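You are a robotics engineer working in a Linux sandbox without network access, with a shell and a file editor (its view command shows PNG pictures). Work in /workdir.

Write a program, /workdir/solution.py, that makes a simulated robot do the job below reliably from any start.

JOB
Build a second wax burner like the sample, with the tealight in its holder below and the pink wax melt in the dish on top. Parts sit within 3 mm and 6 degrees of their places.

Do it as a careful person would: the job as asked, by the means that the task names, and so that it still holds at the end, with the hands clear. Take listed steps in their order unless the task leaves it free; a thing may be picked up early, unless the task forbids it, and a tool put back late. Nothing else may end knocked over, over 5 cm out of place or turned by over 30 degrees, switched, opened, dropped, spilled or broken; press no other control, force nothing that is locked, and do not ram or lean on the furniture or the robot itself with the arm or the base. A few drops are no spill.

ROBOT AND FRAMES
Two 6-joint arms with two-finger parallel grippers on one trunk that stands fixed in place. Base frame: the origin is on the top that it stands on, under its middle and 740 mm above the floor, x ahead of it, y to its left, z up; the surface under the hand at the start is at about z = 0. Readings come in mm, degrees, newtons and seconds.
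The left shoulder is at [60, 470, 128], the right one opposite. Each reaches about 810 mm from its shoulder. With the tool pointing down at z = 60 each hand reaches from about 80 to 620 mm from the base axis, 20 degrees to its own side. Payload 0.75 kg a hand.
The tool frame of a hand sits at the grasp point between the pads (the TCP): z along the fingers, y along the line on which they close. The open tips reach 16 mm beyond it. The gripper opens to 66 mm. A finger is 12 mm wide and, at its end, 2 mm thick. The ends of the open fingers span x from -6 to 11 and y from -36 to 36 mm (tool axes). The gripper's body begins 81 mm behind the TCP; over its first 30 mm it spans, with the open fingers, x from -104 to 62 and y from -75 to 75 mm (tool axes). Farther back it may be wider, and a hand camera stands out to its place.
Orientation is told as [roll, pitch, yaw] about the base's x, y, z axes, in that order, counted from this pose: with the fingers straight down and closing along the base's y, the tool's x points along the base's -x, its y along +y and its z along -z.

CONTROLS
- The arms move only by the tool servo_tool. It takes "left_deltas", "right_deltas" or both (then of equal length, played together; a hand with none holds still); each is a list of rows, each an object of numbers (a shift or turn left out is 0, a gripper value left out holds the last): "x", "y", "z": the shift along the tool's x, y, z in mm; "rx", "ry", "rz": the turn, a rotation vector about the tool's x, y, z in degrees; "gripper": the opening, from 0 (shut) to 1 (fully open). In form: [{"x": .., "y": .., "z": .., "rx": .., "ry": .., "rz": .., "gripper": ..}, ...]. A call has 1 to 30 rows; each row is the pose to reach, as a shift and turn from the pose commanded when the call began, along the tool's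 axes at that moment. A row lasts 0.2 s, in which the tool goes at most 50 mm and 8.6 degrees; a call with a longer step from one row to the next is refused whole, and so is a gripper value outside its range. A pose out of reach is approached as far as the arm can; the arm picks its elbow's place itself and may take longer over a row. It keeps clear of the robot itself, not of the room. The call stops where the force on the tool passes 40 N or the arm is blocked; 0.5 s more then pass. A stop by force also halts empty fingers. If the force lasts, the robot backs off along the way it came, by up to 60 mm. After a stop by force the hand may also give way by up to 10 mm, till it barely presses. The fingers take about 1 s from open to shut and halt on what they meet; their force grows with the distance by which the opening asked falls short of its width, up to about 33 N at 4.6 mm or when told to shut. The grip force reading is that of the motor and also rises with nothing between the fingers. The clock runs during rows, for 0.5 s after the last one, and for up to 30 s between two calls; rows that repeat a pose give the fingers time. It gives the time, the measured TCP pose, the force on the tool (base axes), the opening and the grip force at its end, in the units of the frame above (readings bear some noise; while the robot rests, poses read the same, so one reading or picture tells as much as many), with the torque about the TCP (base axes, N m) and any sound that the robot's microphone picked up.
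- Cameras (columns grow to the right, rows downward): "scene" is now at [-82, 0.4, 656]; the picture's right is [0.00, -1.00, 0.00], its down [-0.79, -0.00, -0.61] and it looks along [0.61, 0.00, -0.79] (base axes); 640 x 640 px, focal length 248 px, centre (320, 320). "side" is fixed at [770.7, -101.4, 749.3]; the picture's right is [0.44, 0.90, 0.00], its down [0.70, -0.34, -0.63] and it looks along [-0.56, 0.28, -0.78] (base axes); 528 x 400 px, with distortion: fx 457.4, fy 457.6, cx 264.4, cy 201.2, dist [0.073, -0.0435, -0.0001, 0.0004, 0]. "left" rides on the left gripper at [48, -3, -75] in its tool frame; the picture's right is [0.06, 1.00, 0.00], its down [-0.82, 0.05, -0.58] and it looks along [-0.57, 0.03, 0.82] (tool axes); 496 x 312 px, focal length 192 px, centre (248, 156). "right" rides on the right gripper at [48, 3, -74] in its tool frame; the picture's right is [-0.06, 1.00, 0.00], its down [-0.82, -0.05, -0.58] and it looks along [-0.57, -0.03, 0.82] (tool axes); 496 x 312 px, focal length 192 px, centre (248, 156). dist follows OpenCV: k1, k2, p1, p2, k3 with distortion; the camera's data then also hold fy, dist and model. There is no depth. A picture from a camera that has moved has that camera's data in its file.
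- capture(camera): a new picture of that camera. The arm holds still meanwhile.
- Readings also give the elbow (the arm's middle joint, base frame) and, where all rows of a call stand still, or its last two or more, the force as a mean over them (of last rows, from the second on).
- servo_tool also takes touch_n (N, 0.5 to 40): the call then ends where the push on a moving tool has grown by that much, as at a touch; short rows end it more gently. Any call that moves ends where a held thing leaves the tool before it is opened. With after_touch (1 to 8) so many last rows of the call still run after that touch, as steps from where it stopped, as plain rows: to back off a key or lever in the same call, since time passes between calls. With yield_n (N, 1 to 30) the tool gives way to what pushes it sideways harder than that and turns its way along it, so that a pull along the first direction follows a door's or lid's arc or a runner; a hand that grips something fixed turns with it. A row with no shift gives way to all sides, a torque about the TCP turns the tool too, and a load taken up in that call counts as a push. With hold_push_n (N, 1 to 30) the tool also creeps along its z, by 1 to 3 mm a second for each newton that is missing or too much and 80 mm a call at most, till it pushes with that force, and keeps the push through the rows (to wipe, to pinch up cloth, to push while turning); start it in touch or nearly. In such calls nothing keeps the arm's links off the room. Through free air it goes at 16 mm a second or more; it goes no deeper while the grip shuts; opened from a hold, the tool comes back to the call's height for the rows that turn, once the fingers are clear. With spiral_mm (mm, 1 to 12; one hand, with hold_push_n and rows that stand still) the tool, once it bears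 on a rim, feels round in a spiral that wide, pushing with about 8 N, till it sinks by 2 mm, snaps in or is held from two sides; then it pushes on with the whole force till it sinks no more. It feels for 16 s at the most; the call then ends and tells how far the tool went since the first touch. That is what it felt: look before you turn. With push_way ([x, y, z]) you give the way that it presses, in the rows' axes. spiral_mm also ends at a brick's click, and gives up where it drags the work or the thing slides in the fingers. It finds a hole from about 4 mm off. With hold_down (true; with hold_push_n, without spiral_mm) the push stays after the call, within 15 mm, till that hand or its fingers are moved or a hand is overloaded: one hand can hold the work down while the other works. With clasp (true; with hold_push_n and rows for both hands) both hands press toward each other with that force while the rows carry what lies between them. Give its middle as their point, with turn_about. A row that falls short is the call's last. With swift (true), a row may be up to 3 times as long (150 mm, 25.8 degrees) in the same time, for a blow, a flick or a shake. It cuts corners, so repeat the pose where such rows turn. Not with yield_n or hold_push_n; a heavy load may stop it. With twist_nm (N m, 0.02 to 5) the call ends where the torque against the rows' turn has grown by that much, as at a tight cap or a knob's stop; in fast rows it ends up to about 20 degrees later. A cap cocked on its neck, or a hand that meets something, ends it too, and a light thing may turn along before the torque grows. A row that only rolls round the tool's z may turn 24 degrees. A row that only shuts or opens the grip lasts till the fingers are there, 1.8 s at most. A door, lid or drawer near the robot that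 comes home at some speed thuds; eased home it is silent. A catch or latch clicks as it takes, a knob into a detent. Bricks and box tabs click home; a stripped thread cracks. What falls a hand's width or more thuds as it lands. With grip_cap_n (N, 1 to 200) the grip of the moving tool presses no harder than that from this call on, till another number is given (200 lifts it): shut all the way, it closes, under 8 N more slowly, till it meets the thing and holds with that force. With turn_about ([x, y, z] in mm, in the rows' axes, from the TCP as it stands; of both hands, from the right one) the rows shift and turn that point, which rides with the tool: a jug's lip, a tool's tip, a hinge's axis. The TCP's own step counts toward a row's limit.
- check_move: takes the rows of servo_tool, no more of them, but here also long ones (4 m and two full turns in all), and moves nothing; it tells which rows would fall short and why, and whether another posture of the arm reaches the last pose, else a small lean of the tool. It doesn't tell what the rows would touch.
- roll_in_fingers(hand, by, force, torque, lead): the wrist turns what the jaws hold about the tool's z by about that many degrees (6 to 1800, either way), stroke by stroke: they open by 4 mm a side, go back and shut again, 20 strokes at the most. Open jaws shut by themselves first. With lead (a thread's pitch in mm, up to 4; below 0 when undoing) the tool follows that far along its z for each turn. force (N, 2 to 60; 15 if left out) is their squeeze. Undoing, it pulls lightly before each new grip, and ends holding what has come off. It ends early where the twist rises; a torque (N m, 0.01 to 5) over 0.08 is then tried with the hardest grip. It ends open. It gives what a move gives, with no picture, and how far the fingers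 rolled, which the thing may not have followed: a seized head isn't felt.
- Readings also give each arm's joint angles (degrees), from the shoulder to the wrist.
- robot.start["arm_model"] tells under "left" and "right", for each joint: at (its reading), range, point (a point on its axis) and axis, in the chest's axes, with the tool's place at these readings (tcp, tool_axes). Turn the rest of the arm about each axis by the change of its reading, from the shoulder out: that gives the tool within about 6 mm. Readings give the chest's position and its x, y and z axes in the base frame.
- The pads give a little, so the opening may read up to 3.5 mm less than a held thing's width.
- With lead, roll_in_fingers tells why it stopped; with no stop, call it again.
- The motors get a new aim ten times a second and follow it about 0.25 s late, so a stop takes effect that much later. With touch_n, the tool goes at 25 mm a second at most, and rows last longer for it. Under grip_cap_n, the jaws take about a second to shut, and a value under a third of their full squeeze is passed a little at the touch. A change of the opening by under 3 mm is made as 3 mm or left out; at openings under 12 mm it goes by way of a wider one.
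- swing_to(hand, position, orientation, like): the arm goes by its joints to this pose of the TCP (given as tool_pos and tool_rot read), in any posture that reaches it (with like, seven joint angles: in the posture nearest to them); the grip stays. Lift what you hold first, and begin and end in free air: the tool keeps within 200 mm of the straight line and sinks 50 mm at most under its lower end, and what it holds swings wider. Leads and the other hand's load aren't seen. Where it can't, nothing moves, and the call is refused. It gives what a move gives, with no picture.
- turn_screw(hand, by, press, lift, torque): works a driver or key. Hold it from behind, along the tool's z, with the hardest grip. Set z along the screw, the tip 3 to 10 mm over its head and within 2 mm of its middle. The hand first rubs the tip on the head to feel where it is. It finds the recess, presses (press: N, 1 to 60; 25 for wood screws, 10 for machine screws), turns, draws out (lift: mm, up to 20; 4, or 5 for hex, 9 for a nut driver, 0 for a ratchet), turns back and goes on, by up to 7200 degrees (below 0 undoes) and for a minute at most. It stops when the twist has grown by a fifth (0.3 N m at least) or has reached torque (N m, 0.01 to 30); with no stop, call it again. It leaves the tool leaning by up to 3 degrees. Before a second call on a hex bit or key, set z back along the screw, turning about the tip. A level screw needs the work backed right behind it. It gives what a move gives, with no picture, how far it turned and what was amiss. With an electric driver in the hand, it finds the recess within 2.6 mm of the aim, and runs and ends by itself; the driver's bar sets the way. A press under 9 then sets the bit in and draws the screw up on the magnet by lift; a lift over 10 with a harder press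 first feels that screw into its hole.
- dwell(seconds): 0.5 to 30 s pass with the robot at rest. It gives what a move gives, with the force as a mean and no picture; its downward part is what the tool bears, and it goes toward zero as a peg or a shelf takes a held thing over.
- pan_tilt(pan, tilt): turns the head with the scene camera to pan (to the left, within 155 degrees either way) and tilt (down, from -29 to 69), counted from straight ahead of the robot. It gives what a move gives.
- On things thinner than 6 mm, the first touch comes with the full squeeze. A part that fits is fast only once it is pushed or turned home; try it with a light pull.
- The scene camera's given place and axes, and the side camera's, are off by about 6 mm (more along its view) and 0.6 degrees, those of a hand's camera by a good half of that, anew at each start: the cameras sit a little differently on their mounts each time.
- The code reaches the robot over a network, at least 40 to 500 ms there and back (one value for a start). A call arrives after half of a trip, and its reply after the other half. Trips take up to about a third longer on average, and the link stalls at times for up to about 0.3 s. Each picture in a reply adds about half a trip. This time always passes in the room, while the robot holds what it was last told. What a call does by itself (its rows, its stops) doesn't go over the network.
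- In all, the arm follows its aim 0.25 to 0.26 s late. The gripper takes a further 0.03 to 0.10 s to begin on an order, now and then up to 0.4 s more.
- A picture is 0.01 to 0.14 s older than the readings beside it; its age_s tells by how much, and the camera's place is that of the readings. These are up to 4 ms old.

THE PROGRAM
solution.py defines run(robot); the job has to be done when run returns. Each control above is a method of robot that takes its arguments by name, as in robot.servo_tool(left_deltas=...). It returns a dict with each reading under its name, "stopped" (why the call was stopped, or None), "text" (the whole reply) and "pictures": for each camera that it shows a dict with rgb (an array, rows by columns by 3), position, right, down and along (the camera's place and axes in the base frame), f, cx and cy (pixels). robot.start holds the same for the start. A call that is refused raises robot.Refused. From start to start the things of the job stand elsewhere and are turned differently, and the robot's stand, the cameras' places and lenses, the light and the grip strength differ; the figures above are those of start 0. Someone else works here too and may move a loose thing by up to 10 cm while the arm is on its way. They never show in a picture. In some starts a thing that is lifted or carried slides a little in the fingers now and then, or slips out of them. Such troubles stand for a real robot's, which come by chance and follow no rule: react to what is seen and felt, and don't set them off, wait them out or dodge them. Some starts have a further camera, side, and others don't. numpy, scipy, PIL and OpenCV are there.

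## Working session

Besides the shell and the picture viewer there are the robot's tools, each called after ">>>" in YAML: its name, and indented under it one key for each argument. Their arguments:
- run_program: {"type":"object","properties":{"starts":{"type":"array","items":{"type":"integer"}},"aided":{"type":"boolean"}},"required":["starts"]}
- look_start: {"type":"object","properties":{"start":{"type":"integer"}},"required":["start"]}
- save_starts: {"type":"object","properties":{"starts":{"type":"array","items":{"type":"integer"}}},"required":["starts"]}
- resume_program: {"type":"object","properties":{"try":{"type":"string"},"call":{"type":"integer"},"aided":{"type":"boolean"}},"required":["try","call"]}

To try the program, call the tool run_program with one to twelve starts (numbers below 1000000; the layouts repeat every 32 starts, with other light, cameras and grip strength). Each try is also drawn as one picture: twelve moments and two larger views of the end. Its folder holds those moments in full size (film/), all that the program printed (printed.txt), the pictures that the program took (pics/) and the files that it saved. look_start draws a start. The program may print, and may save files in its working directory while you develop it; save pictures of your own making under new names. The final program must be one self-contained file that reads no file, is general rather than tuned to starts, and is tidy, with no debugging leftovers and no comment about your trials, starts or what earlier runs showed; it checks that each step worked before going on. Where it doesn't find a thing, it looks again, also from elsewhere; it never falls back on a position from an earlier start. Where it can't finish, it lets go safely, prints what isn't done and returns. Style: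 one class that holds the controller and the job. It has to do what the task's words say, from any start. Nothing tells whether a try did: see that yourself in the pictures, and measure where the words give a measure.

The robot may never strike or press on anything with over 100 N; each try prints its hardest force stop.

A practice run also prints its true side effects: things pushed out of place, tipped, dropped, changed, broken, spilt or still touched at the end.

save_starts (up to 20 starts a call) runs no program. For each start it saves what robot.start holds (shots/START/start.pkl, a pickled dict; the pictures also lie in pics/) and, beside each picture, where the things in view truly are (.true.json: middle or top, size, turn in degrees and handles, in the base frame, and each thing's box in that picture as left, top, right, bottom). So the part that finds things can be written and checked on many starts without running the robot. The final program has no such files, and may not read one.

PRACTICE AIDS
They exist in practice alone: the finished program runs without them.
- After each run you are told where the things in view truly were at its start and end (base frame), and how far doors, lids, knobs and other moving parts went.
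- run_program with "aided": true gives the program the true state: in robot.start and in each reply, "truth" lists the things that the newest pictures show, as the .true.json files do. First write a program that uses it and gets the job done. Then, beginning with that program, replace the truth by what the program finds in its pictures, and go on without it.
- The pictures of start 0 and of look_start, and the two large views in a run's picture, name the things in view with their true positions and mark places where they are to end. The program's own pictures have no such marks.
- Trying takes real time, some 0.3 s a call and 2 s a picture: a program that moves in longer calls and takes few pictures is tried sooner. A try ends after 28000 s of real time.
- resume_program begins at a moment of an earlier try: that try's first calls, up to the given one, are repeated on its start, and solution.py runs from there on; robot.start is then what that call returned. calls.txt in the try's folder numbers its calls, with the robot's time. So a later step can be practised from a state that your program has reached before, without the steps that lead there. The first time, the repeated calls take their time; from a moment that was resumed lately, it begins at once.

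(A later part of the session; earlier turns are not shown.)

```bash
cd /workdir && wc -l src/*.py && cat src/d_job.py
```

```text
  322 src/a_shapes.py
  354 src/b_vision.py
  147 src/c_arm.py
  223 src/d_job.py
  670 src/e_job.py
 1716 total
# ---------------------------------------------------------------- the job

# Doubt about a part's pose (three shifts, three turns) in different situations.
AT_REST = np.array([0.8, 0.8, 0, 0, 0, 0.6])
ROUGH = np.array([5, 5, 0, 0, 0, 6])
LEANING = np.array([1.5, 1.5, 0.5, 2.5, 2.5, 0.1])
UPRIGHT = np.array([0.3, 0.3, 0, 0.4, 0.4, 0])
SEATED = np.array([0.3, 0.3, 0, 0, 0, 0.1])
IN_SEAT = np.array([1.2, 1.2, 0.3, 0.3, 0.3, 1])
LET_GO = np.array([2, 2, 1.5, 2.5, 2.5, 2])
IN_HAND = np.array([1.2, 0.6, 1, 0.7, 1, 1])
SLID = np.array([4, 1, 4, 2, 10, 3])
MOST_STEPS = 16


class BurnerBuilder:
    """Controls both arms and builds the burner part by part."""

    def __init__(self, robot):
        self.robot = robot
        self.arms = [make_arm(name, robot.start) for name in ('left', 'right')]
        self.room, self.overview = np.eye(4), None
        self.take_readings(robot.start)
        for arm in self.arms:
            camera = camera_pose(robot.start['pictures'][arm.name])
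            arm.mount = inverse(chain(arm, arm.joints)[0]) @ camera
        self.board = thing('board', BOARD, frame())
        sample = [(BASE, (0, 0, 0)), (RING, (0, 0, 98)), (DISH, (0, 0, 96)), (MELT, (0, 0, 100))]
        sample += [(HOLDER, (0, 0, 13)), (TEALIGHT, (0, 0, 17))]
        sample += [(LEG, (*hole, 6)) for hole in HOLES]
        self.sample = [thing('sample', form, frame(np.add(SAMPLE_AT, at))) for form, at in sample]

        self.base = base = self.part('base', BASE, at=BASE_AT)
        base.built, base.spread = True, np.zeros(6)
        holder = self.part('holder', HOLDER, base, (0, 0, 13), depth=5, span=48, tips=(7, 11))
        tealight = self.part('tealight', TEALIGHT, holder, (0, 0, 4), depth=14, span=38,
                             tips=(8, 10.5), squeeze=18)
        legs = [self.part(f'leg {index + 1}', LEG, base, (*hole, 6), at, depth=12, span=13,
                          tips=(57, 78), spread=UPRIGHT)
                for index, (hole, at) in enumerate(zip(HOLES, LEGS_AT[::-1]))]
        ring = self.part('ring', RING, base, (0, 0, 98), RING_AT, depth=11, span=28.7,
                         tips=(-3, 2), dip=20, fuss=1.5, after=[tealight, *legs])
        dish = self.part('dish', DISH, ring, (0, 0, -2), depth=12, span=58, tips=(14.5,))
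        melt = self.part('melt', MELT, dish, (0, 0, 4), depth=22, span=38, tips=(10.5,),
                         squeeze=6, dip=3, fuss=3)
        self.parts = [holder, tealight, *legs, ring, dish, melt]

    @staticmethod
    def part(name, form, host=None, seat=(0, 0, 0), at=None, **traits):
        """A part that goes depth deep into its seat on host, after certain others. The fingers
        take it where it is span wide, with squeeze, their tips at one of the heights in tips.
        They may dip that far below the seat's rim. Fuss is the cost of leaning the hand there."""
        part = thing(name, form, at and frame(at), AT_REST)
        vars(part).update(host=host, seat=frame(seat), after=[], squeeze=200, dip=-1, fuss=0,
                          sighted=at is not None, not_at=[], steps=0, source=None, goal=None,
                          grasp=None, hold=None, failed=[])
        vars(part).update(traits)
        return part

    # ------------------------------------------------------------ moving

    def take_readings(self, reply):
        """Takes the joint angles from the tool's pose, which reads finer than they do."""
        for arm in self.arms:
            pose = frame(reply[arm.name + '_tool_pos'])
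            angles = reply[arm.name + '_tool_rot']
            pose[:3, :3] = Rotation.from_euler('xyz', angles, degrees=True).as_matrix()
            coarse = np.array(reply[arm.name + '_joint angles'])[JOINTS]
            fine = solve(arm, self.room @ pose @ DOWN, coarse, as_read=True)
            arm.joints = coarse if fine is None or np.abs(fine - coarse).max() > 2 else fine
            arm.width = reply[arm.name + '_width']

    def send(self, arm, orders, width=None, **options):
        """Plays joint orders as tool rows. Returns why the robot stopped early, or None."""
        for first in range(0, len(orders), 30):
            origin = inverse(chain(arm, arm.order)[0])
            rows = []
            for order in orders[first:first + 30]:
                step = gap(np.eye(4), origin @ chain(arm, order)[0])
                rows.append(dict(zip(('x', 'y', 'z', 'rx', 'ry', 'rz'), step.tolist())))
                if width is not None:
                    rows[-1]['gripper'] = float(np.clip(width / OPEN, 0, 1))
            reply = self.robot.servo_tool(**{arm.name + '_deltas': rows}, **options)
            self.take_readings(reply)
            arm.order = order
            if reply['stopped']:
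                arm.order = arm.joints + arm.slack[:, 0]
                arm.slack_doubt[:, 0, 0] += 1
                return reply['stopped']
        return None

    def follow(self, arm, path, width=None, free=True):
        """Moves through joint angles, ordering each joint beyond its aim by the lag that
        friction gives it. After a move through free air that lag is learned anew, and it is
        taken back out of the order so that the joints do not creep on."""
        start, last, order = arm.joints, arm.joints, arm.order
        heading, orders = np.zeros(6), []
        for joints in path:
            moving = np.abs(joints - last) > 0.05
            heading = np.where(moving, np.sign(joints - last), heading)
            last = np.where(moving, joints, last)
            aim = joints + arm.slack[:, 0] + arm.slack[:, 1] * heading
            stride = gap(chain(arm, order)[0], chain(arm, aim)[0])
            pieces = int(max(length(stride[:3]) / 46, length(stride[3:]) / 8)) + 1
            orders += list(np.linspace(order, aim, pieces + 1)[1:])
            order = aim
        arm.parked = False
        stopped = self.send(arm, [*orders, order, order - free * arm.slack[:, 1] * heading], width)
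        self.feel_load(arm)
        if stopped:
            raise RuntimeError(f'the {arm.name} arm was stopped: {stopped}')
        for index in np.flatnonzero(heading * free):
            doubt, probe = arm.slack_doubt[index], np.array([1, heading[index]])
            doubt[0, 0] += 0.03 ** 2 + (0.004 * np.abs(arm.joints - start).sum()) ** 2
            gain = doubt @ probe / (probe @ doubt @ probe + SCATTER[index] ** 2)
            arm.slack[index] += gain * (order[index] - arm.joints[index] - probe @ arm.slack[index])
            doubt -= np.outer(gain, probe @ doubt)

    def line(self, arm, target, stride=12, width=None, free=True):
        """Moves the tool straight to target, stride mm a row, and ends gently."""
        start = tool_at(arm)
        step = gap(start, target)
        rows = int(max(length(step[:3]) / stride, length(step[3:]) / 4)) + 1
        path = [arm.joints]
        for share in np.r_[np.arange(1, rows), rows - 0.3, rows] / rows:
            path.append(solve(arm, nudge(start, step * share), path[-1]))
            if path[-1] is None:
                raise RuntimeError(f'the {arm.name} arm does not reach')
        self.follow(arm, path[1:], width, free)

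    def settle(self, arm, target, tolerance, point=PAD, tries=3):
        """Goes to target and corrects till this point of the tool is near enough."""
        for _ in range(tries):
            self.line(arm, target)
            miss = carry(tool_at(arm), point) - carry(target, point)
            if length(miss * [1, 1, 0.5]) < tolerance:
                break

    def grip(self, arm, width, squeeze=200):
        """Sets the opening while the arm holds still."""
        self.send(arm, [arm.order] * (5 if width < 1 else 2), width, grip_cap_n=squeeze)

    def obstacles(self, without=()):
        clouds = [FURNITURE, carry(self.room, HEAD_POST)]
        clouds += [ARM_FOOT + shoulder_of(arm) * [1, 1, 0] for arm in self.arms]
        for body in [self.base, *self.sample, *self.parts]:
            if body.pose is not None and not body.held and not any(body is b for b in without):
                clouds.append(carry(body.pose, skin(body.shape.tubes)))
        return np.vstack(clouds)

    @staticmethod
    def room_round(arm, tool, cloud):
        """Least distance from the hand and its load to the cloud and the ground."""
        least = hand_clearance(tool, arm.width, cloud)
        if arm.load is not None:
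            least = min(least, clearance(arm.load.shape, tool @ arm.load.pose, cloud))
        return min(least, height_over_ground(hand_corners(tool, arm.width)))

    @staticmethod
    def lifted(arm, joints, height):
        """The posture raised to height, drawn toward the shoulder as far as that needs."""
        tool = tool_at(arm, joints)
        if tool[2, 3] >= height:
            return joints
        inward = unit((shoulder_of(arm) - tool[:3, 3]) * [1, 1, 0])
        for pull in range(0, 160, 20):
            found = solve(arm, frame(inward * pull + UP * (height - tool[2, 3])) @ tool, joints)
            if found is not None and found[2] > 26:
                return found
        return joints

    @staticmethod
    def sweep(arm, stations):
        """Joint angles along the stations, spaced for brisk rows with soft starts and ends."""
        times = [0.0]
        for start, end in zip(stations, stations[1:]):
            poses = [chain(arm, joints)[0] for joints in np.linspace(start, end, 5)]
            steps = np.array([gap(a, b) for a, b in zip(poses, poses[1:])])
            rows = np.maximum(length(steps[:, :3]) / 22, length(steps[:, 3:]) / 4.8).sum()
            times.append(times[-1] + rows + 1e-6)
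        share = np.linspace(0, 1, int(times[-1]) + 3)[1:]
        eased = times[-1] * share ** 2 * (3 - 2 * share)
        return np.array([np.interp(eased, times, joint) for joint in np.transpose(stations)]).T

    def travel(self, arm, target, width=None):
        """Goes to target by the lowest way that keeps clear of everything."""
        self.clear_view(arm)
        self.pass_over(arm, target, width)

    def pass_over(self, arm, target, width=None, lowest=0):
        goal = solve(arm, target)
        if goal is None:
            raise RuntimeError(f'the {arm.name} arm does not reach')
        cloud = self.obstacles()
        ends = [self.room_round(arm, tool, cloud) for tool in (tool_at(arm), target)]
        best = None
        for height in np.unique(np.maximum([0, 90, 115, 140, 165, 190, 215, 240, 270], lowest)):
            path = self.sweep(arm, [arm.joints, self.lifted(arm, arm.joints, height),
                                    self.lifted(arm, goal, height), goal])
            spare = 99
            for joints in path:
                tool = tool_at(arm, joints)
                wanted = min(25, *(room - 3 + 0.15 * length((tool - end)[:2, 3])
                                   for room, end in zip(ends, (tool_at(arm), target))))
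                spare = min(spare, self.room_round(arm, tool, cloud) - wanted)
            if best is None or spare > best[0]:
                best = spare, path
            if spare >= 0:
                break
        self.follow(arm, best[1], width)

    def clear_view(self, but=None):
        for arm in self.arms:
            if arm is not but and not arm.parked:
                self.park(arm)

    def park(self, arm):
        """Takes a hand out to its own side, clear of the work and of the head's view."""
        shoulder = carry(inverse(self.room), shoulder_of(arm))
        aside = self.room @ frame((shoulder[0] + 270, shoulder[1], 260)) @ DOWN
        self.pass_over(arm, aside, lowest=190)
        arm.parked = True
```

```bash
cd /workdir && cat src/e_job.py
```

```text
    # ------------------------------------------------------------ seeing

    def picture(self, camera):
        return self.robot.capture(camera=camera)['pictures'][camera]

    def scenery(self, arm=None):
        """The bodies whose edges are fitted, and those that only hide things."""
        known = [part for part in (self.base, *self.parts) if part.pose is not None
                 and (not part.held or arm is not None and part is arm.load)]
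        return ([self.board, *self.sample[:3], *(part for part in known if part.sighted)],
                [*self.sample[3:], *(part for part in known if not part.sighted)])

    def survey(self):
        """Finds the board with the head camera and makes its frame the working frame."""
        for arm in self.arms:
            self.follow(arm, self.sweep(arm, [arm.joints, self.lifted(arm, arm.joints, 260)]), OPEN)
            self.park(arm)
        for pan in (None, 0, 30, -30):
            if pan is not None:
                self.robot.pan_tilt(pan=pan, tilt=55)
            picture = self.picture('scene')
            boards = board_guesses(make_view(picture, camera_pose(picture), np.eye(4), None))
            views = [self.head_view(picture, inverse(board)) for board in boards]
            view = max(views, key=lambda view: view.hits, default=None)
            if views and view.hits > max(200, 0.5 * view.samples):
                midway = frame(eye_of(view) / 2)
                board = camera_pose(picture) @ inverse(view.tool)
                level = aligned(board @ midway, UP) @ inverse(midway)
                self.room, self.overview = inverse(raised(level, -level[2, 3])), view
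                for arm in self.arms:
                    arm.root = self.room @ arm.root
                for part in sorted(self.parts, key=lambda part: -part.shape.radius):
                    if part.pose is None:
                        self.search(view, part, thorough=False)
                return
        raise RuntimeError('the kit board was not found')

    def head_view(self, picture, room):
        doubt = np.diag(np.square([12, 12, 10, 0.8, 0.8, 1.2]))
        view = make_view(picture, room @ camera_pose(picture), np.eye(4), doubt)
        return fit(view, *self.scenery())[0]

    def calibrate(self, arm):
        """Before an arm's first task: finds where its camera sits from the outline of the
        fingers, then its readings' error and its colour cast from above the board."""
        outward = (self.base.pose[:3, 3] - shoulder_of(arm)) * [1, 1, 0]
        yaw = np.degrees(np.arctan2(outward[1], outward[0]))
        spot = shoulder_of(arm) * [1, 1, 0] + unit(outward) * min(length(outward), 440) + UP * 190
        self.travel(arm, frame(spot, (0, 0, yaw)) @ DOWN, OPEN)
        steps = [mount_error(self.robot.start['pictures'][arm.name], arm.mount,
                             self.robot.start[arm.name + '_width'])]
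        for width in (40, OPEN):
            self.grip(arm, width)
            steps.append(mount_error(self.picture(arm.name), arm.mount, arm.width))
        arm.mount, arm.calibrated = nudge(arm.mount, np.median(steps, 0)), True
        arm.cast = colour_cast(self.look(arm))

    def look(self, arm):
        """Takes a picture with the hand and corrects the hand's pose and the parts' by it."""
        read, jacobian = chain(arm, arm.joints)
        since = gap(chain(arm, arm.seen_at)[0], read)
        kept = np.ones(len(ERROR_SPREAD))
        kept[-6:] = np.exp(-(length(since[:3]) + 3 * length(since[3:]) + 5) / 120)
        fresh = ERROR_SPREAD ** 2 * (1 - kept ** 2 + 0.003 * (1 - kept[-1]))
        arm.error, arm.seen_at = arm.error * kept, arm.joints
        arm.error_doubt = arm.error_doubt * np.outer(kept, kept) + np.diag(fresh)
        mapping = error_map(read, jacobian)
        doubt = mapping @ arm.error_doubt @ mapping.T
        bodies, screens = self.scenery(arm)
        if arm.load is not None:
            arm.load.pose = arm.load.grasp
        picture = self.picture(arm.name)
        start = make_view(picture, tool_at(arm), arm.mount, doubt, arm.width, arm.cast)
        view, fitted = best_fit(start, bodies, screens)
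        if view.hits > max(25, 0.3 * view.samples):
            gain = arm.error_doubt @ mapping.T @ np.linalg.inv(doubt)
            arm.error = arm.error + gain @ (gap(read, view.tool) - mapping @ arm.error)
            arm.error_doubt = arm.error_doubt - gain @ (doubt - view.doubt) @ gain.T
        view.tool = tool_at(arm)
        for body, found in zip(bodies, fitted):
            body.match, body.seen = found.match, found.seen
        whole = self.shows([body for body in bodies if body.built])
        for body, found in zip(bodies, fitted):
            if body.spread is not None and (whole if body.built else self.shows([body])):
                body.pose = rested(body.shape, found.pose) if body.spread is LEANING else found.pose
                body.swell = found.swell
        return view

    @staticmethod
    def shows(bodies, share=0.55):
        """Whether the last picture showed these bodies where they are thought to be."""
        seen = sum(body.seen for body in bodies)
        return seen >= 20 and sum(body.seen * body.match for body in bodies) > share * seen

    # Each of the next three yields poses to try for a part, with their doubt and a bias.

    def likely_poses(self, view, part):
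        """Where it was, in its seat if it was near there, or, for a leg, in any empty hole."""
        last = part.source if part.pose is None else part.pose
        if view.width is None or last is None:
            return
        if part.host is not None and part.host.built:
            seat = self.seat_of(part)
            if length((last - seat)[:2, 3]) < 50:
                yield seat, IN_SEAT * (2 if part.shape is MELT else 1), 0.04
                yield seat, LET_GO, -0.02
        if part.pose is not None and part.sighted:
            yield part.pose, LET_GO, -0.03
        if part.shape is LEG:
            legs = [leg for leg in self.parts if leg.shape is LEG]
            taken = [leg.pose for leg in legs if leg is not part and leg.pose is not None]
            for hole in (*map(frame, LEGS_AT), *map(self.seat_of, legs)):
                if all(length((hole - pose)[:3, 3]) > 10 for pose in taken):
                    yield hole, IN_SEAT, 0

    def resting_poses(self, view, part):
        """Flat on the table or the board, or leaning over the board's edge."""
        eye, form = eye_of(view), part.shape
        foot = form.tubes[0][1]
        for point, turn in product(self.patches(view, part), unlike_turns(form)):
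            def on_ray(height):
                return eye + (point - eye) * (height - eye[2]) / (point[2] - eye[2])

            beyond, outward = board_edge(point)
            for level in [0] * int(beyond > 0) + [BOARD_TOP] * int(beyond < 12):
                yield frame(on_ray(level + form.height) - UP * form.height, turn), ROUGH, 0
            if -12 < beyond < foot + 10 and view.width is not None:
                for lean in np.radians([13, 21, 29]):
                    axis = UP * np.cos(lean) + outward * np.sin(lean)
                    top = on_ray(foot * np.sin(lean) + form.height * axis[2])
                    pose = aligned(frame(top - axis * form.height, turn), axis)
                    yield pose, ROUGH + LEANING, -0.01

    def fallen_poses(self, view, part):
        """On top of other things, tilted, or on its side."""
        form, eye, cloud = part.shape, eye_of(view), self.obstacles([part])
        if form is LEG:
            ways = [(point, turn) for point, turn in rods(view, self.others(part))
                    if self.unchecked(view, part, point)]
        else:
            tilts = (15, 35) if form is RING else (20, 40, 65, 90)
            turns = [frame(), *(tipped(*way) for way in product(tilts, range(0, 360, 45)))]
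            spins = [frame(turn=spin) for spin in unlike_turns(form)]
            points = self.patches(view, part)[:3] if view.width is not None and part.host else []
            ways = [(point, turn @ spin) for point, turn, spin in product(points, turns, spins)]
        for point, turn in ways:
            level = tilt_of(turn) < 1 or form is LEG and abs(tilt_of(turn) - 90) < 1
            spread = ROUGH + (IN_SEAT if level else 2 * LET_GO)
            yield come_to_rest(form, turn, eye, point, cloud), spread, -0.02 if level else -0.08

    def patches(self, view, part):
        points = [] if part.shape is LEG else blobs(view, part.shape, 5)
        return [point for point in points if self.unchecked(view, part, point)]

    def unchecked(self, view, part, point):
        """Whether a place may hold the part: the head offers none that a hand found empty."""
        empty = part.not_at if view.width is None else []
        return (length((point - self.room[:3, 3])[:2]) > 70
                and all(length((point - spot)[:2]) > 25 for spot in empty))

    def others(self, part):
        """The bodies that may hide a part or be mistaken for it."""
        return [body for body in sum(self.scenery(), [])
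                if body is not part and not (part is self.base and body.built)]

    def search(self, view, part, thorough=True):
        """Looks for a part anywhere in a view. Returns whether it was found."""
        others, near = self.others(part), view.width is not None
        best, best_score = None, 0.5 if not near else 0.71 if thorough else 0.85
        samples = len(outline(part.shape, np.full(3, 200)))
        steady = copy(view)
        steady.doubt = np.zeros((6, 6))
        for poses in (self.likely_poses, self.resting_poses, self.fallen_poses)[:2 + thorough]:
            for pose, spread, score in poses(view, part):
                found = fit(steady, [thing(part.name, part.shape, pose, spread)], others)[1][0]
                grounded = poses == self.resting_poses
                apart_from = others if grounded else self.sample
                if any(self.overlap(found, other) for other in apart_from):
                    continue
                if grounded and (tilt_of(found.pose) > 7) == (spread is ROUGH):
                    continue
                score += (0.65 * found.match * min(1, found.seen / (0.55 * samples))
                          + 0.35 * colour_share(view, found, others)
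                          - max(board_edge(found.pose[:3, 3])[0] - 130, 0) / 1000)
                if grounded:
                    score -= 0.03 * near * misfit(part.shape, found.pose)
                elif score > best_score and poses == self.fallen_poses:
                    score -= 0.04 * unrest(part.shape, found.pose, self.obstacles([part]))
                if score > best_score:
                    best, best_score = found, score
            if best_score > (0.96 if part.shape is LEG else 0.85):
                break
        if best is not None:
            part.pose, part.match, part.seen = best.pose, best.match, best.seen
            part.sighted = near and length(best.pose[:3, 3] - eye_of(view)) < 340
            self.classify(part)
        return best is not None

    @staticmethod
    def overlap(body, other):
        """Whether a body lies within the outline of another one that stands on the ground."""
        apart = length((body.pose - other.pose)[:2, 3])
        return other.shape.radius > 0 and apart < body.shape.radius + other.shape.radius - 8

    def classify(self, part):
        """Notes whether a part is in its seat, on the ground, or on something else."""
        form = part.shape
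        if part is self.base:
            part.pose = rested(form, self.snapped(part, part.source, part.pose))
            for other in self.built():
                other.pose, other.sighted = self.seat_of(other), part.sighted
            return
        part.built = part.host.built
        if part.built:
            miss = gap(self.snapped(part, part.pose, self.seat_of(part)), part.pose)
            part.built = (length(miss[:2]) < (8 if form is MELT else 2.5) and length(miss[3:]) < 5
                          and abs(miss[2]) < max(2.5, 0.35 * part.depth))
        resting = rested(form, part.pose)
        level = tilt_of(resting) < 1 or abs(tilt_of(resting) - 90) < 1
        if part.built:
            part.pose = raised(aligned(part.pose, UP), -miss[2])
            part.spread = UPRIGHT if form is LEG else SEATED
        elif abs((resting - part.pose)[2, 3]) < 3.5 and (level or misfit(form, resting) < 8):
            part.pose, part.spread = resting, AT_REST if level else LEANING
        else:
            part.spread = IN_SEAT if tilt_of(part.pose) < 1.5 else LET_GO

    def lose(self, part):
        part.source, part.pose, part.sighted = part.pose, None, False
        if part is self.base:
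            for other in self.built():
                other.pose = None
        else:
            part.built = False

    def refind(self, view, part):
        """Finds a part anew in a view that ought to show it, else counts it as lost."""
        if self.search(view, part):
            return
        if not part.sighted:
            part.not_at.append(middle_of(part.shape, part.pose))
        self.lose(part)
        raise RuntimeError(f'the {part.name} is not where it was')

    def audit(self, view):
        """Finds anew what was built in but does not show in its place."""
        if not self.base.sighted:
            return
        if self.base.seen > 60 and not self.shows([self.base, *self.built()], 0.4):
            self.lose(self.base)
            if not self.search(view, self.base):
                raise RuntimeError('the base is not where it was')
        for part in self.built():
            if part.seen > 60 and part.match < 0.35:
                self.refind(view, part)

    def built(self):
        return [part for part in self.parts if part.built]

    def inspect(self, point, distance):
        """Points an empty hand at a place from some distance. Returns its view, or None."""
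        cloud, best = self.obstacles(), (np.inf, None, None)
        for arm, lean in product(self.arms, (0, 15, 30, 45, 58)):
            hold = tipped(-lean, 0) @ DOWN @ frame((0, 0, -distance))
            cost, tool = self.best_turn(arm, frame(point), hold, 30, [OPEN], cloud, 0)
            cost += 0.5 * lean + 15 * arm.parked
            if cost < best[0] and arm.load is None:
                best = cost, arm, tool
        _, arm, tool = best
        if arm is None:
            return None
        if not arm.calibrated:
            self.calibrate(arm)
        self.travel(arm, tool, OPEN)
        return self.look(arm)

    def sight(self, part):
        """Has a close look at a part that only the head has seen, and at its neighbours."""
        point = middle_of(part.shape, part.pose)
        close = 70 + 1.5 * max(part.shape.radius, 28)
        view = self.inspect(point, close) or self.inspect(point, 190)
        if view is None:
            part.not_at.append(point)
            self.lose(part)
            raise RuntimeError(f'no hand can look at the {part.name}')
< truncated lines 286-355 >
...f (room > 1 and cost < best[0]
                    and all(hand_clearance(tool, width, near) > 0.5 for width in widths[1:])):
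                joints = solve(arm, tool)
                if joints is not None:
                    cost += max(strain(arm, solve(arm, way, joints)) for way in (tool, *ways[2:]))
                    if cost < best[0]:
                        best = cost, tool
        return best

    def seat_of(self, part):
        """A part's place on its host. The melt has play there and goes toward the base's axis."""
        inward = (self.base.pose - part.host.pose)[:3, 3] * [1, 1, 0]
        return frame(0.6 * inward * (part.shape is MELT)) @ aligned(part.host.pose, UP) @ part.seat

    @staticmethod
    def entry(part, hold, spot):
        """How deep a held part has to go down, and how much of that it has to fall because
        the fingertips have no room."""
        if spot is not None:
            return part.depth if part.shape is LEG else 3, 0
        tips = carry(hold, np.vstack([finger_outline(part.span, side)[:2] for side in (-1, 1)]))
        return part.depth, float(np.clip(part.depth - tips[:, 2].min() - part.dip, 0, part.depth))

    def delivery(self, arm, part, hold, spot, cloud):
        """The cost and the tool's pose for letting a part go in its seat, or at a spot."""
        depth, fall = self.entry(part, hold, spot)
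        goal = raised(self.seat_of(part), fall) if spot is None else spot
        return self.best_turn(arm, goal, hold, part.shape.pitch, [part.span + 8], cloud,
                              depth - fall + 15, turning=10 * (part.shape is RING))

    def plan(self, part, start, spot=None):
        """The cheapest way for one arm to take a part from start to its seat (or to spot)."""
        cloud, best = self.obstacles([part]), Record(cost=np.inf, spot=spot)
        beside = self.obstacles([part, part.host if spot is None else None])
        toppled = tilt_of(start) > 50
        starts = [start]
        if part.shape is LEG and toppled:
            starts.append(start @ frame(UP * LEG.height, (0, 180, 0)))
        for (cost, lean, hold), arm, start in product(self.holds(part, toppled), self.arms, starts):
            cost += part.fuss * abs(lean) * (spot is None)
            cost += 15 * part.failed.count((arm.name, lean))
            if cost < best.cost:
                extra, tool = self.best_turn(arm, start, hold, part.shape.pitch,
                                             self.openings(part), cloud, part.depth + 20)
                cost += extra
            if cost < best.cost:
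                cost += self.delivery(arm, part, inverse(start) @ tool, spot, beside)[0]
            if cost < best.cost:
                vars(best).update(cost=cost, arm=arm, tool=tool, lean=lean, start=start)
        return best

    def free_spots(self, part, first):
        """Bare, flat places with room all round, where arm first and the one nearest to the
        base reach with ease. Only the table between the board and the robot is trusted."""
        cloud, radius = self.obstacles([part]), max(part.shape.radius, 15)
        spots = ground_grid((-340, -260), (600, 540), 20.0, 0.0).reshape(-1, 3)
        spots[:, 2] = ground_under(spots)
        spots = spots[(np.abs(spots[:, 1]) < BOARD_HALF[1])
                      | (spots[:, 1] * (self.room[1, 3] - spots[:, 1]) > 0)]
        cost = 0.3 * length(spots - self.base.pose[:3, 3])
        for arm in (first, self.nearest_arm(self.base)):
            cost += np.maximum(np.abs(length((spots - shoulder_of(arm))[:, :2]) - 350) - 100, 0)
        heights = cloud[:, 2]
        margin = np.where(heights > BOARD_TOP + 1, 30, 10) + np.clip(heights / 2 - 15, 0, 60)
        taken = []
        for spot in spots[np.argsort(cost)]:
            if ((length((cloud - spot)[:, :2]) - margin).min() > radius
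                    and all(length(spot - other) > 45 for other in taken)
                    and (spot[2] > 0 or bare(self.overview, spot, radius + 25))):
                taken.append(spot)
                yield frame(spot)
                if len(taken) == 8:
                    return

    def nearest_arm(self, part):
        return min(self.arms, key=lambda arm: length(shoulder_of(arm) - part.pose[:3, 3]))

    def choose(self, part):
        """The plan for a part's next move: to its seat, or to a spot where a better hold or
        the other arm can take it. Its cost is infinite where there is none."""
        direct = self.plan(part, part.pose)
        if direct.cost > (55 if part.shape is not LEG else 150):
            for spot in self.free_spots(part, self.nearest_arm(part)):
                first = self.plan(part, part.pose, spot)
                if first.cost < direct.cost - 10 and self.plan(part, spot).cost < direct.cost - 20:
                    return first
        return direct

    # ------------------------------------------------------------ handling

    @staticmethod
    def snapped(part, pose, goal):
        """The goal, turned about its axis to be nearest to pose as far as the part allows."""
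        turn, pitch = gap(goal, aligned(pose, goal[:3, 2]))[3:] @ goal[:3, 2], part.shape.pitch
        return goal @ frame(turn=(0, 0, pitch * round(turn / pitch) if pitch else turn))

    def pick(self, plan, part):
        """Takes a part and lifts it clear."""
        arm, part.pose, part.hold = plan.arm, plan.start, (plan.arm.name, plan.lean)

        def aim(distance):
            turned = self.snapped(part, plan.start, part.pose)
            return backed(turned @ inverse(plan.start) @ plan.tool, distance)

        above, opening = self.overhang(part), self.openings(part)[0]
        self.travel(arm, aim(above + 22), opening)
        try:
            for distance in (above, 0, 0):
                view = self.look(arm)
                if not self.shows([part], 0.7):
                    self.refind(view, part)
                moved = gap(plan.tool, aim(0))
                if length(moved[:3]) > 10 or length(moved[3:]) > 10 or part.built:
                    raise RuntimeError(f'the {part.name} lies otherwise than was thought')
                if length(gap(tool_at(arm), aim(distance))[:3]) > 1.8:
                    self.settle(arm, aim(distance), 1.3)
            self.grip(arm, 0, part.squeeze)
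            if not -5 < arm.width - part.span < 2.5:
                part.failed.append(part.hold)
                self.grip(arm, opening)
                self.lose(part)
                raise RuntimeError(f'the fingers missed the {part.name}')
        except RuntimeError:
            self.line(arm, backed(plan.tool, above + 22))
            raise
        tool = tool_at(arm)
        centred = gap(tool, aim(0))[:3] @ tool[:3, 1] * tool[:3, 1]
        part.source, part.goal = part.pose, plan.spot
        part.pose = part.grasp = inverse(tool) @ frame(-centred) @ part.pose
        part.held, part.spread, arm.load = True, IN_HAND, part
        self.line(arm, raised(tool, part.depth + 20), 6, free=False)
        self.check_load(arm)

    @staticmethod
    def overhang(part):
        """How far the hand has to draw back for its tips to be clear of a part."""
        return part.shape.height - part.tips[0] + 10

    def feel_load(self, arm):
        """Notices by the opening where a load has left the fingers."""
        part = arm.load
        if part is not None and arm.width < part.span - 7:
            part.pose, part.held, arm.load = tool_at(arm) @ part.pose, False, None
            self.lose(part)
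            self.withdraw(arm, 30)
            raise RuntimeError(f'the {part.name} slipped out of the fingers')

    def check_load(self, arm):
        """Looks at what the hand holds, and finds it anew if it has slid in the fingers."""
        part = arm.load
        view = self.look(arm)
        if part.match < 0.88 or length((part.pose - part.grasp)[:3, 3]) > 2:
            steady, guess = copy(view), copy(part)
            steady.doubt, guess.spread = np.zeros((6, 6)), SLID
            for turn in (0, 18, -18):
                guess.pose = frame(PAD, (0, turn, 0)) @ frame(-PAD) @ part.pose
                found = fit(steady, [guess])[1][0]
                better = part.match + (0.12 if turn else 0.04)
                if found.seen >= 20 and found.match > max(better, 0.7):
                    part.pose, part.grasp, part.match = found.pose, found.pose, found.match
        self.audit(view)

    @staticmethod
    def ready(part):
        return all(other.built for other in (part.host, *part.after))

    def put(self, arm):
        """Brings the load to its seat, else to a free spot, else back; sets it down, lets go."""
        part = arm.load
        goals = [part.goal] * (part.goal is not None or self.ready(part))
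        for spot in chained(goals, [] if part.shape is LEG else self.free_spots(part, arm)):
            cloud = self.obstacles([part.host if spot is None else None])
            tool = self.delivery(arm, part, inverse(part.pose), spot, cloud)[1]
            if tool is not None:
                break
        else:
            spot, tool = part.source, part.source @ inverse(part.pose)

        def goal():
            return self.seat_of(part) if spot is None else spot

        def aim(height, aside):
            turned = self.snapped(part, tool_at(arm) @ part.pose, goal())
            return frame(aside + UP * height) @ turned @ inverse(part.pose)

        def offset():
            return (tool_at(arm) @ part.pose - goal())[:3, 3]

        def line_up(height, aside):
            for _ in range(4):
                self.settle(arm, aim(height, aside), 1.0, part.pose[:3, 3])
                self.check_load(arm)
                if length((offset() - aside)[:2]) < (1.1 if spot is None else 3):
                    break

        depth, fall = self.entry(part, inverse(part.pose), spot)
        self.travel(arm, raised(tool, depth - fall + 15))
        self.check_load(arm)
        # An arm that presses down gives way outward, so it aims a little short.
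        outward = unit((tool[:3, 3] - shoulder_of(arm)) * [1, 1, 0])
        for aside in np.outer((-0.5, -1.4, 0, 1.2, -2.5, -0.5, 3), outward):
            line_up(depth + 4, aside)
            depth, fall = self.entry(part, inverse(part.pose), spot)
            self.line(arm, aim(fall if fall else -2, aside), 3, free=False)
            self.check_load(arm)
            if spot is not None or offset()[2] < fall + 0.55 * (depth - fall):
                break
            self.line(arm, raised(tool_at(arm), depth + 6 - offset()[2]), 5, free=False)
        else:
            part.failed.append(part.hold)
            part.goal = next(self.free_spots(part, arm), part.source)
            raise RuntimeError(f'the {part.name} does not go in')
        if spot is None and part.shape is MELT and length(offset()[:2]) > 1.1:
            line_up(fall, aside)
        self.release(arm, self.snapped(part, tool_at(arm) @ part.pose, goal()), fall)
        self.judge(arm, part)

    def release(self, arm, expected, fall):
        """Opens the fingers and draws back."""
        part = arm.load
        part.pose, part.held, part.spread, arm.load = expected, False, LET_GO, None
        self.grip(arm, min(OPEN, arm.width + 5 if fall else part.span + 8))
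        self.line(arm, raised(tool_at(arm), 10), 5, free=False)
        self.withdraw(arm, self.overhang(part) + 10)

    def withdraw(self, arm, distance):
        """Draws the hand back, and up till the fingers have room to open wide."""
        tool, cloud = backed(tool_at(arm), distance), self.obstacles()
        self.line(arm, tool)
        for rise in range(0, 80, 10):
            if hand_clearance(raised(tool, rise), OPEN, cloud) > 6:
                if rise:
                    self.line(arm, raised(tool, rise))
                self.grip(arm, OPEN)
                return

    def judge(self, arm, part):
        """Looks at how a part has come to lie, and notes whether it is in its seat."""
        view = self.look(arm)
        self.refind(view, part)
        self.audit(view)

    # ------------------------------------------------------------ the order of work

    def locate(self, part):
        """Takes a step toward knowing where a part is. Returns False if none is needed."""
        if part.sighted:
            return False
        part.steps += 1
        if part.pose is None:
            self.find(part)
        else:
            self.sight(part)
        return True

    def advance(self):
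        """Takes the next step of the work. Returns False where none is left."""
        if not self.base.sighted:
            return self.base.steps < MOST_STEPS and self.locate(self.base)
        for arm in self.arms:
            if arm.load is not None:
                arm.load.steps += 1
                if arm.load.steps > MOST_STEPS:
                    arm.load.goal = arm.load.source
                if arm.load.steps > MOST_STEPS + 3:
                    return False
                self.put(arm)
                return True
        due = [part for part in self.parts
               if not part.built and part.steps < MOST_STEPS and self.ready(part)]
        for part in due:
            if self.locate(part):
                return True
            plan = self.choose(part)
            if plan.cost < np.inf:
                part.steps += 1
                if plan.arm.calibrated:
                    self.pick(plan, part)
                else:
                    self.calibrate(plan.arm)
                return True
        return False

    def let_go(self, arm):
        """Lowers what a hand still holds till it touches down, and opens the fingers."""
        tool = tool_at(arm)
        down = tool[:3, :3].T @ -UP * (tool[2, 3] + 10)
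        rows = [dict(zip('xyz', (down * share).tolist())) for share in np.linspace(0, 1, 31)[1:]]
        self.take_readings(self.robot.servo_tool(**{arm.name + '_deltas': rows}, touch_n=8))
        arm.order = arm.joints
        self.release(arm, tool_at(arm) @ arm.load.pose, 0)

    def attempt(self, step, *arguments):
        """Takes a step and returns what it does. Trouble is reported, and gives None."""
        try:
            return step(*arguments)
        except (RuntimeError, np.linalg.LinAlgError, self.robot.Refused) as trouble:
            print(f'Trouble: {trouble}')
            return None

    def run(self):
        self.attempt(self.survey)
        for _ in range(MOST_STEPS * len(self.parts)):
            if self.overview is None or self.attempt(self.advance) is False:
                break
        for arm in self.arms:
            if arm.load is not None:
                self.attempt(self.let_go, arm)
            if not arm.parked:
                self.attempt(self.park, arm)
        missing = [part.name for part in self.parts if not part.built]
        print('Not done: ' + ', '.join(missing) if missing else 'The burner is built.')


def run(robot):
    BurnerBuilder(robot).run()
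```

```bash
cd /workdir && sed -n 284,358p src/e_job.py; cat dev/x2.py; cat dev/l.sh
```

```text
            self.lose(part)
            raise RuntimeError(f'no hand can look at the {part.name}')
        for other in sorted(self.parts, key=lambda other: -other.shape.radius):
            if other is not part and other.pose is not None and not (other.sighted or other.built):
                if length(other.pose[:3, 3] - point) < 130:
                    self.search(view, other, thorough=False)
        self.refind(view, part)

    def find(self, part):
        """Looks for a missing part where it was last, with the head, then from many places."""
        last = np.zeros(3) if part.source is None else part.source[:3, 3] * [1, 1, 0]
        if part.source is not None and part is not self.base:
            view = self.inspect(last, 200)
            if view is not None and self.search(view, part):
                return
        self.clear_view()
        for pan, tilt in ((0, 55), (35, 62), (-35, 62)):
            self.robot.pan_tilt(pan=pan, tilt=tilt)
            if self.search(self.head_view(self.picture('scene'), self.room), part):
                return
        places = ground_grid((-420, -130), (700, 400), 130.0, 0.0).reshape(-1, 3)
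        for place in places[np.argsort(length(places - last))]:
            view = self.inspect(place, 200)
            if view is not None and self.search(view, part):
                return
        part.steps = MOST_STEPS
        raise RuntimeError(f'the {part.name} was not found')

    # ------------------------------------------------------------ planning

    @staticmethod
    def holds(part, toppled):
        """Ways to hold a part: a cost, the hand's lean and the tool's pose in the part's frame.
        What has toppled is taken aslant, near the fingertips, so that it can be set upright."""
        leans = (42, 52, 62, -42, -52) if toppled else (0, 12, -12, 22, -22, 32, 42, 52)
        for lean, (rank, tips) in product(leans, enumerate(part.tips)):
            tool = tipped(-lean, 0) @ DOWN @ frame(-PAD - 3 * toppled * UP)
            tool = raised(tool, tips - carry(tool, FINGER[:2])[:, 2].min())
            cost = 12 * rank + (0 if toppled else 0.6 * abs(lean) + max(lean - 32, 0))
            if part.shape is RING:
                wall = frame(turn=(0, 0, 30)) @ frame((RING.radius - part.span / 2, 0, 0))
                for side in (90, -90):
                    yield cost, lean, wall @ frame(turn=(0, 0, side)) @ tool
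            else:
                yield cost, lean, tool

    @staticmethod
    def openings(part):
        """The openings that the fingers pass as they take a part, the widest first."""
        return np.linspace(min(OPEN, part.span + 20), part.span, 3)

    @staticmethod
    def best_turn(arm, pose, hold, pitch, widths, cloud, rise, turning=0):
        """The cost and the tool's pose for a hold on something at pose, at the best of its turns.
        The hand must be able to come to it, to work its fingers there and to rise from it.
        Turning is the cost of any turn but the given one."""
        outward = unit((pose[:3, 3] - shoulder_of(arm)) * [1, 1, 0])
        tools = [pose @ frame(turn=(0, 0, turn)) @ hold for turn in range(0, 360, pitch or 15)]
        best = np.inf, None
        for tool in sorted(tools, key=lambda tool: tool[:3, 0] @ outward):
            if 0.07 * angle_between(-tool[:3, 0] * [1, 1, 0], outward) > best[0]:
                break
            corners = hand_corners(tool, widths[0])
            ground = height_over_ground(corners, 2)
            if ground < 1.2 or not within_reach(arm, tool):
                continue
            near = cloud[cloud[:, 2] > corners[:, 2].min() - 2]
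            ways = [tool, backed(tool, 20), backed(tool, 45), raised(tool, rise)]
            room = min(hand_clearance(way, widths[0], near) for way in ways)
            cost = 2.5 * max(14 - room, 0) + 6 * max(5 - ground, 0) + 60 * max(0.8 + tool[2, 2], 0)
            cost += turning * (tool is not tools[0])
            if (room > 1 and cost < best[0]
                    and all(hand_clearance(tool, width, near) > 0.5 for width in widths[1:])):
                joints = solve(arm, tool)
                if joints is not None:

_Dev=Dev
class Dev(_Dev):
    def __init__(s,robot):
        super().__init__(robot)
        s.rng=np.random.default_rng(int(abs(sum(robot.start['left_tool_pos']))*10))
        s.victims={'leg %d'%s.rng.integers(1,4):1, s.rng.choice(['tealight','melt','melt','holder','dish','ring']):1}
    def follow(s,arm,path,*a,**k):
        p=arm.load
        if p is not None and s.victims.get(p.name) and sys._getframe(1).f_code.co_name=='pass_over':
            s.victims[p.name]=0
            z0=tool_at(arm)[2,3]; lim=s.rng.uniform(8,45); n=1
            while n<len(path)//2 and length((tool_at(arm,path[n])-tool_at(arm))[:3,3])<lim: n+=1
            super().follow(arm,path[:n],*a,**k)
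            print(f'Trouble: INJECT {p.name} at {(tool_at(arm)@p.pose)[:3,3].round()}')
            s.grip(arm,min(OPEN,p.span+7)); s.send(arm,[arm.order]*2)
            w=arm.width; arm.width=0; s.feel_load(arm)
        return super().follow(arm,path,*a,**k)
MAXCALLS=600
#!/bin/bash
# l.sh run from to [pattern to drop]
d=$(ls -d /workdir/runs/$1 2>/dev/null || ls -d /workdir/runs/$1*|head -1)
awk -v a=$2 -v b=$3 '{ if (match($0,/^ +\[[0-9]+\]/)) {s=substr($0,RSTART,RLENGTH); gsub(/[^0-9]/,"",s); n=s+0} if(n>=a&&n<=b) print }' $d/log.txt | grep -vE "${4:-^zzz}" | sed -E 's/ err \[[^]]*\]//; s/ seat miss \[[^]]*\]//; s/ yaw [-0-9.]+//g; s/ +/ /g; s/\[ /[/g; s/ \]/]/g; s/-0\. /0 /g; s/ 0\. / 0 /g; s/line<//; s/pass_over<//' | cut -c1-${W:-200}
```

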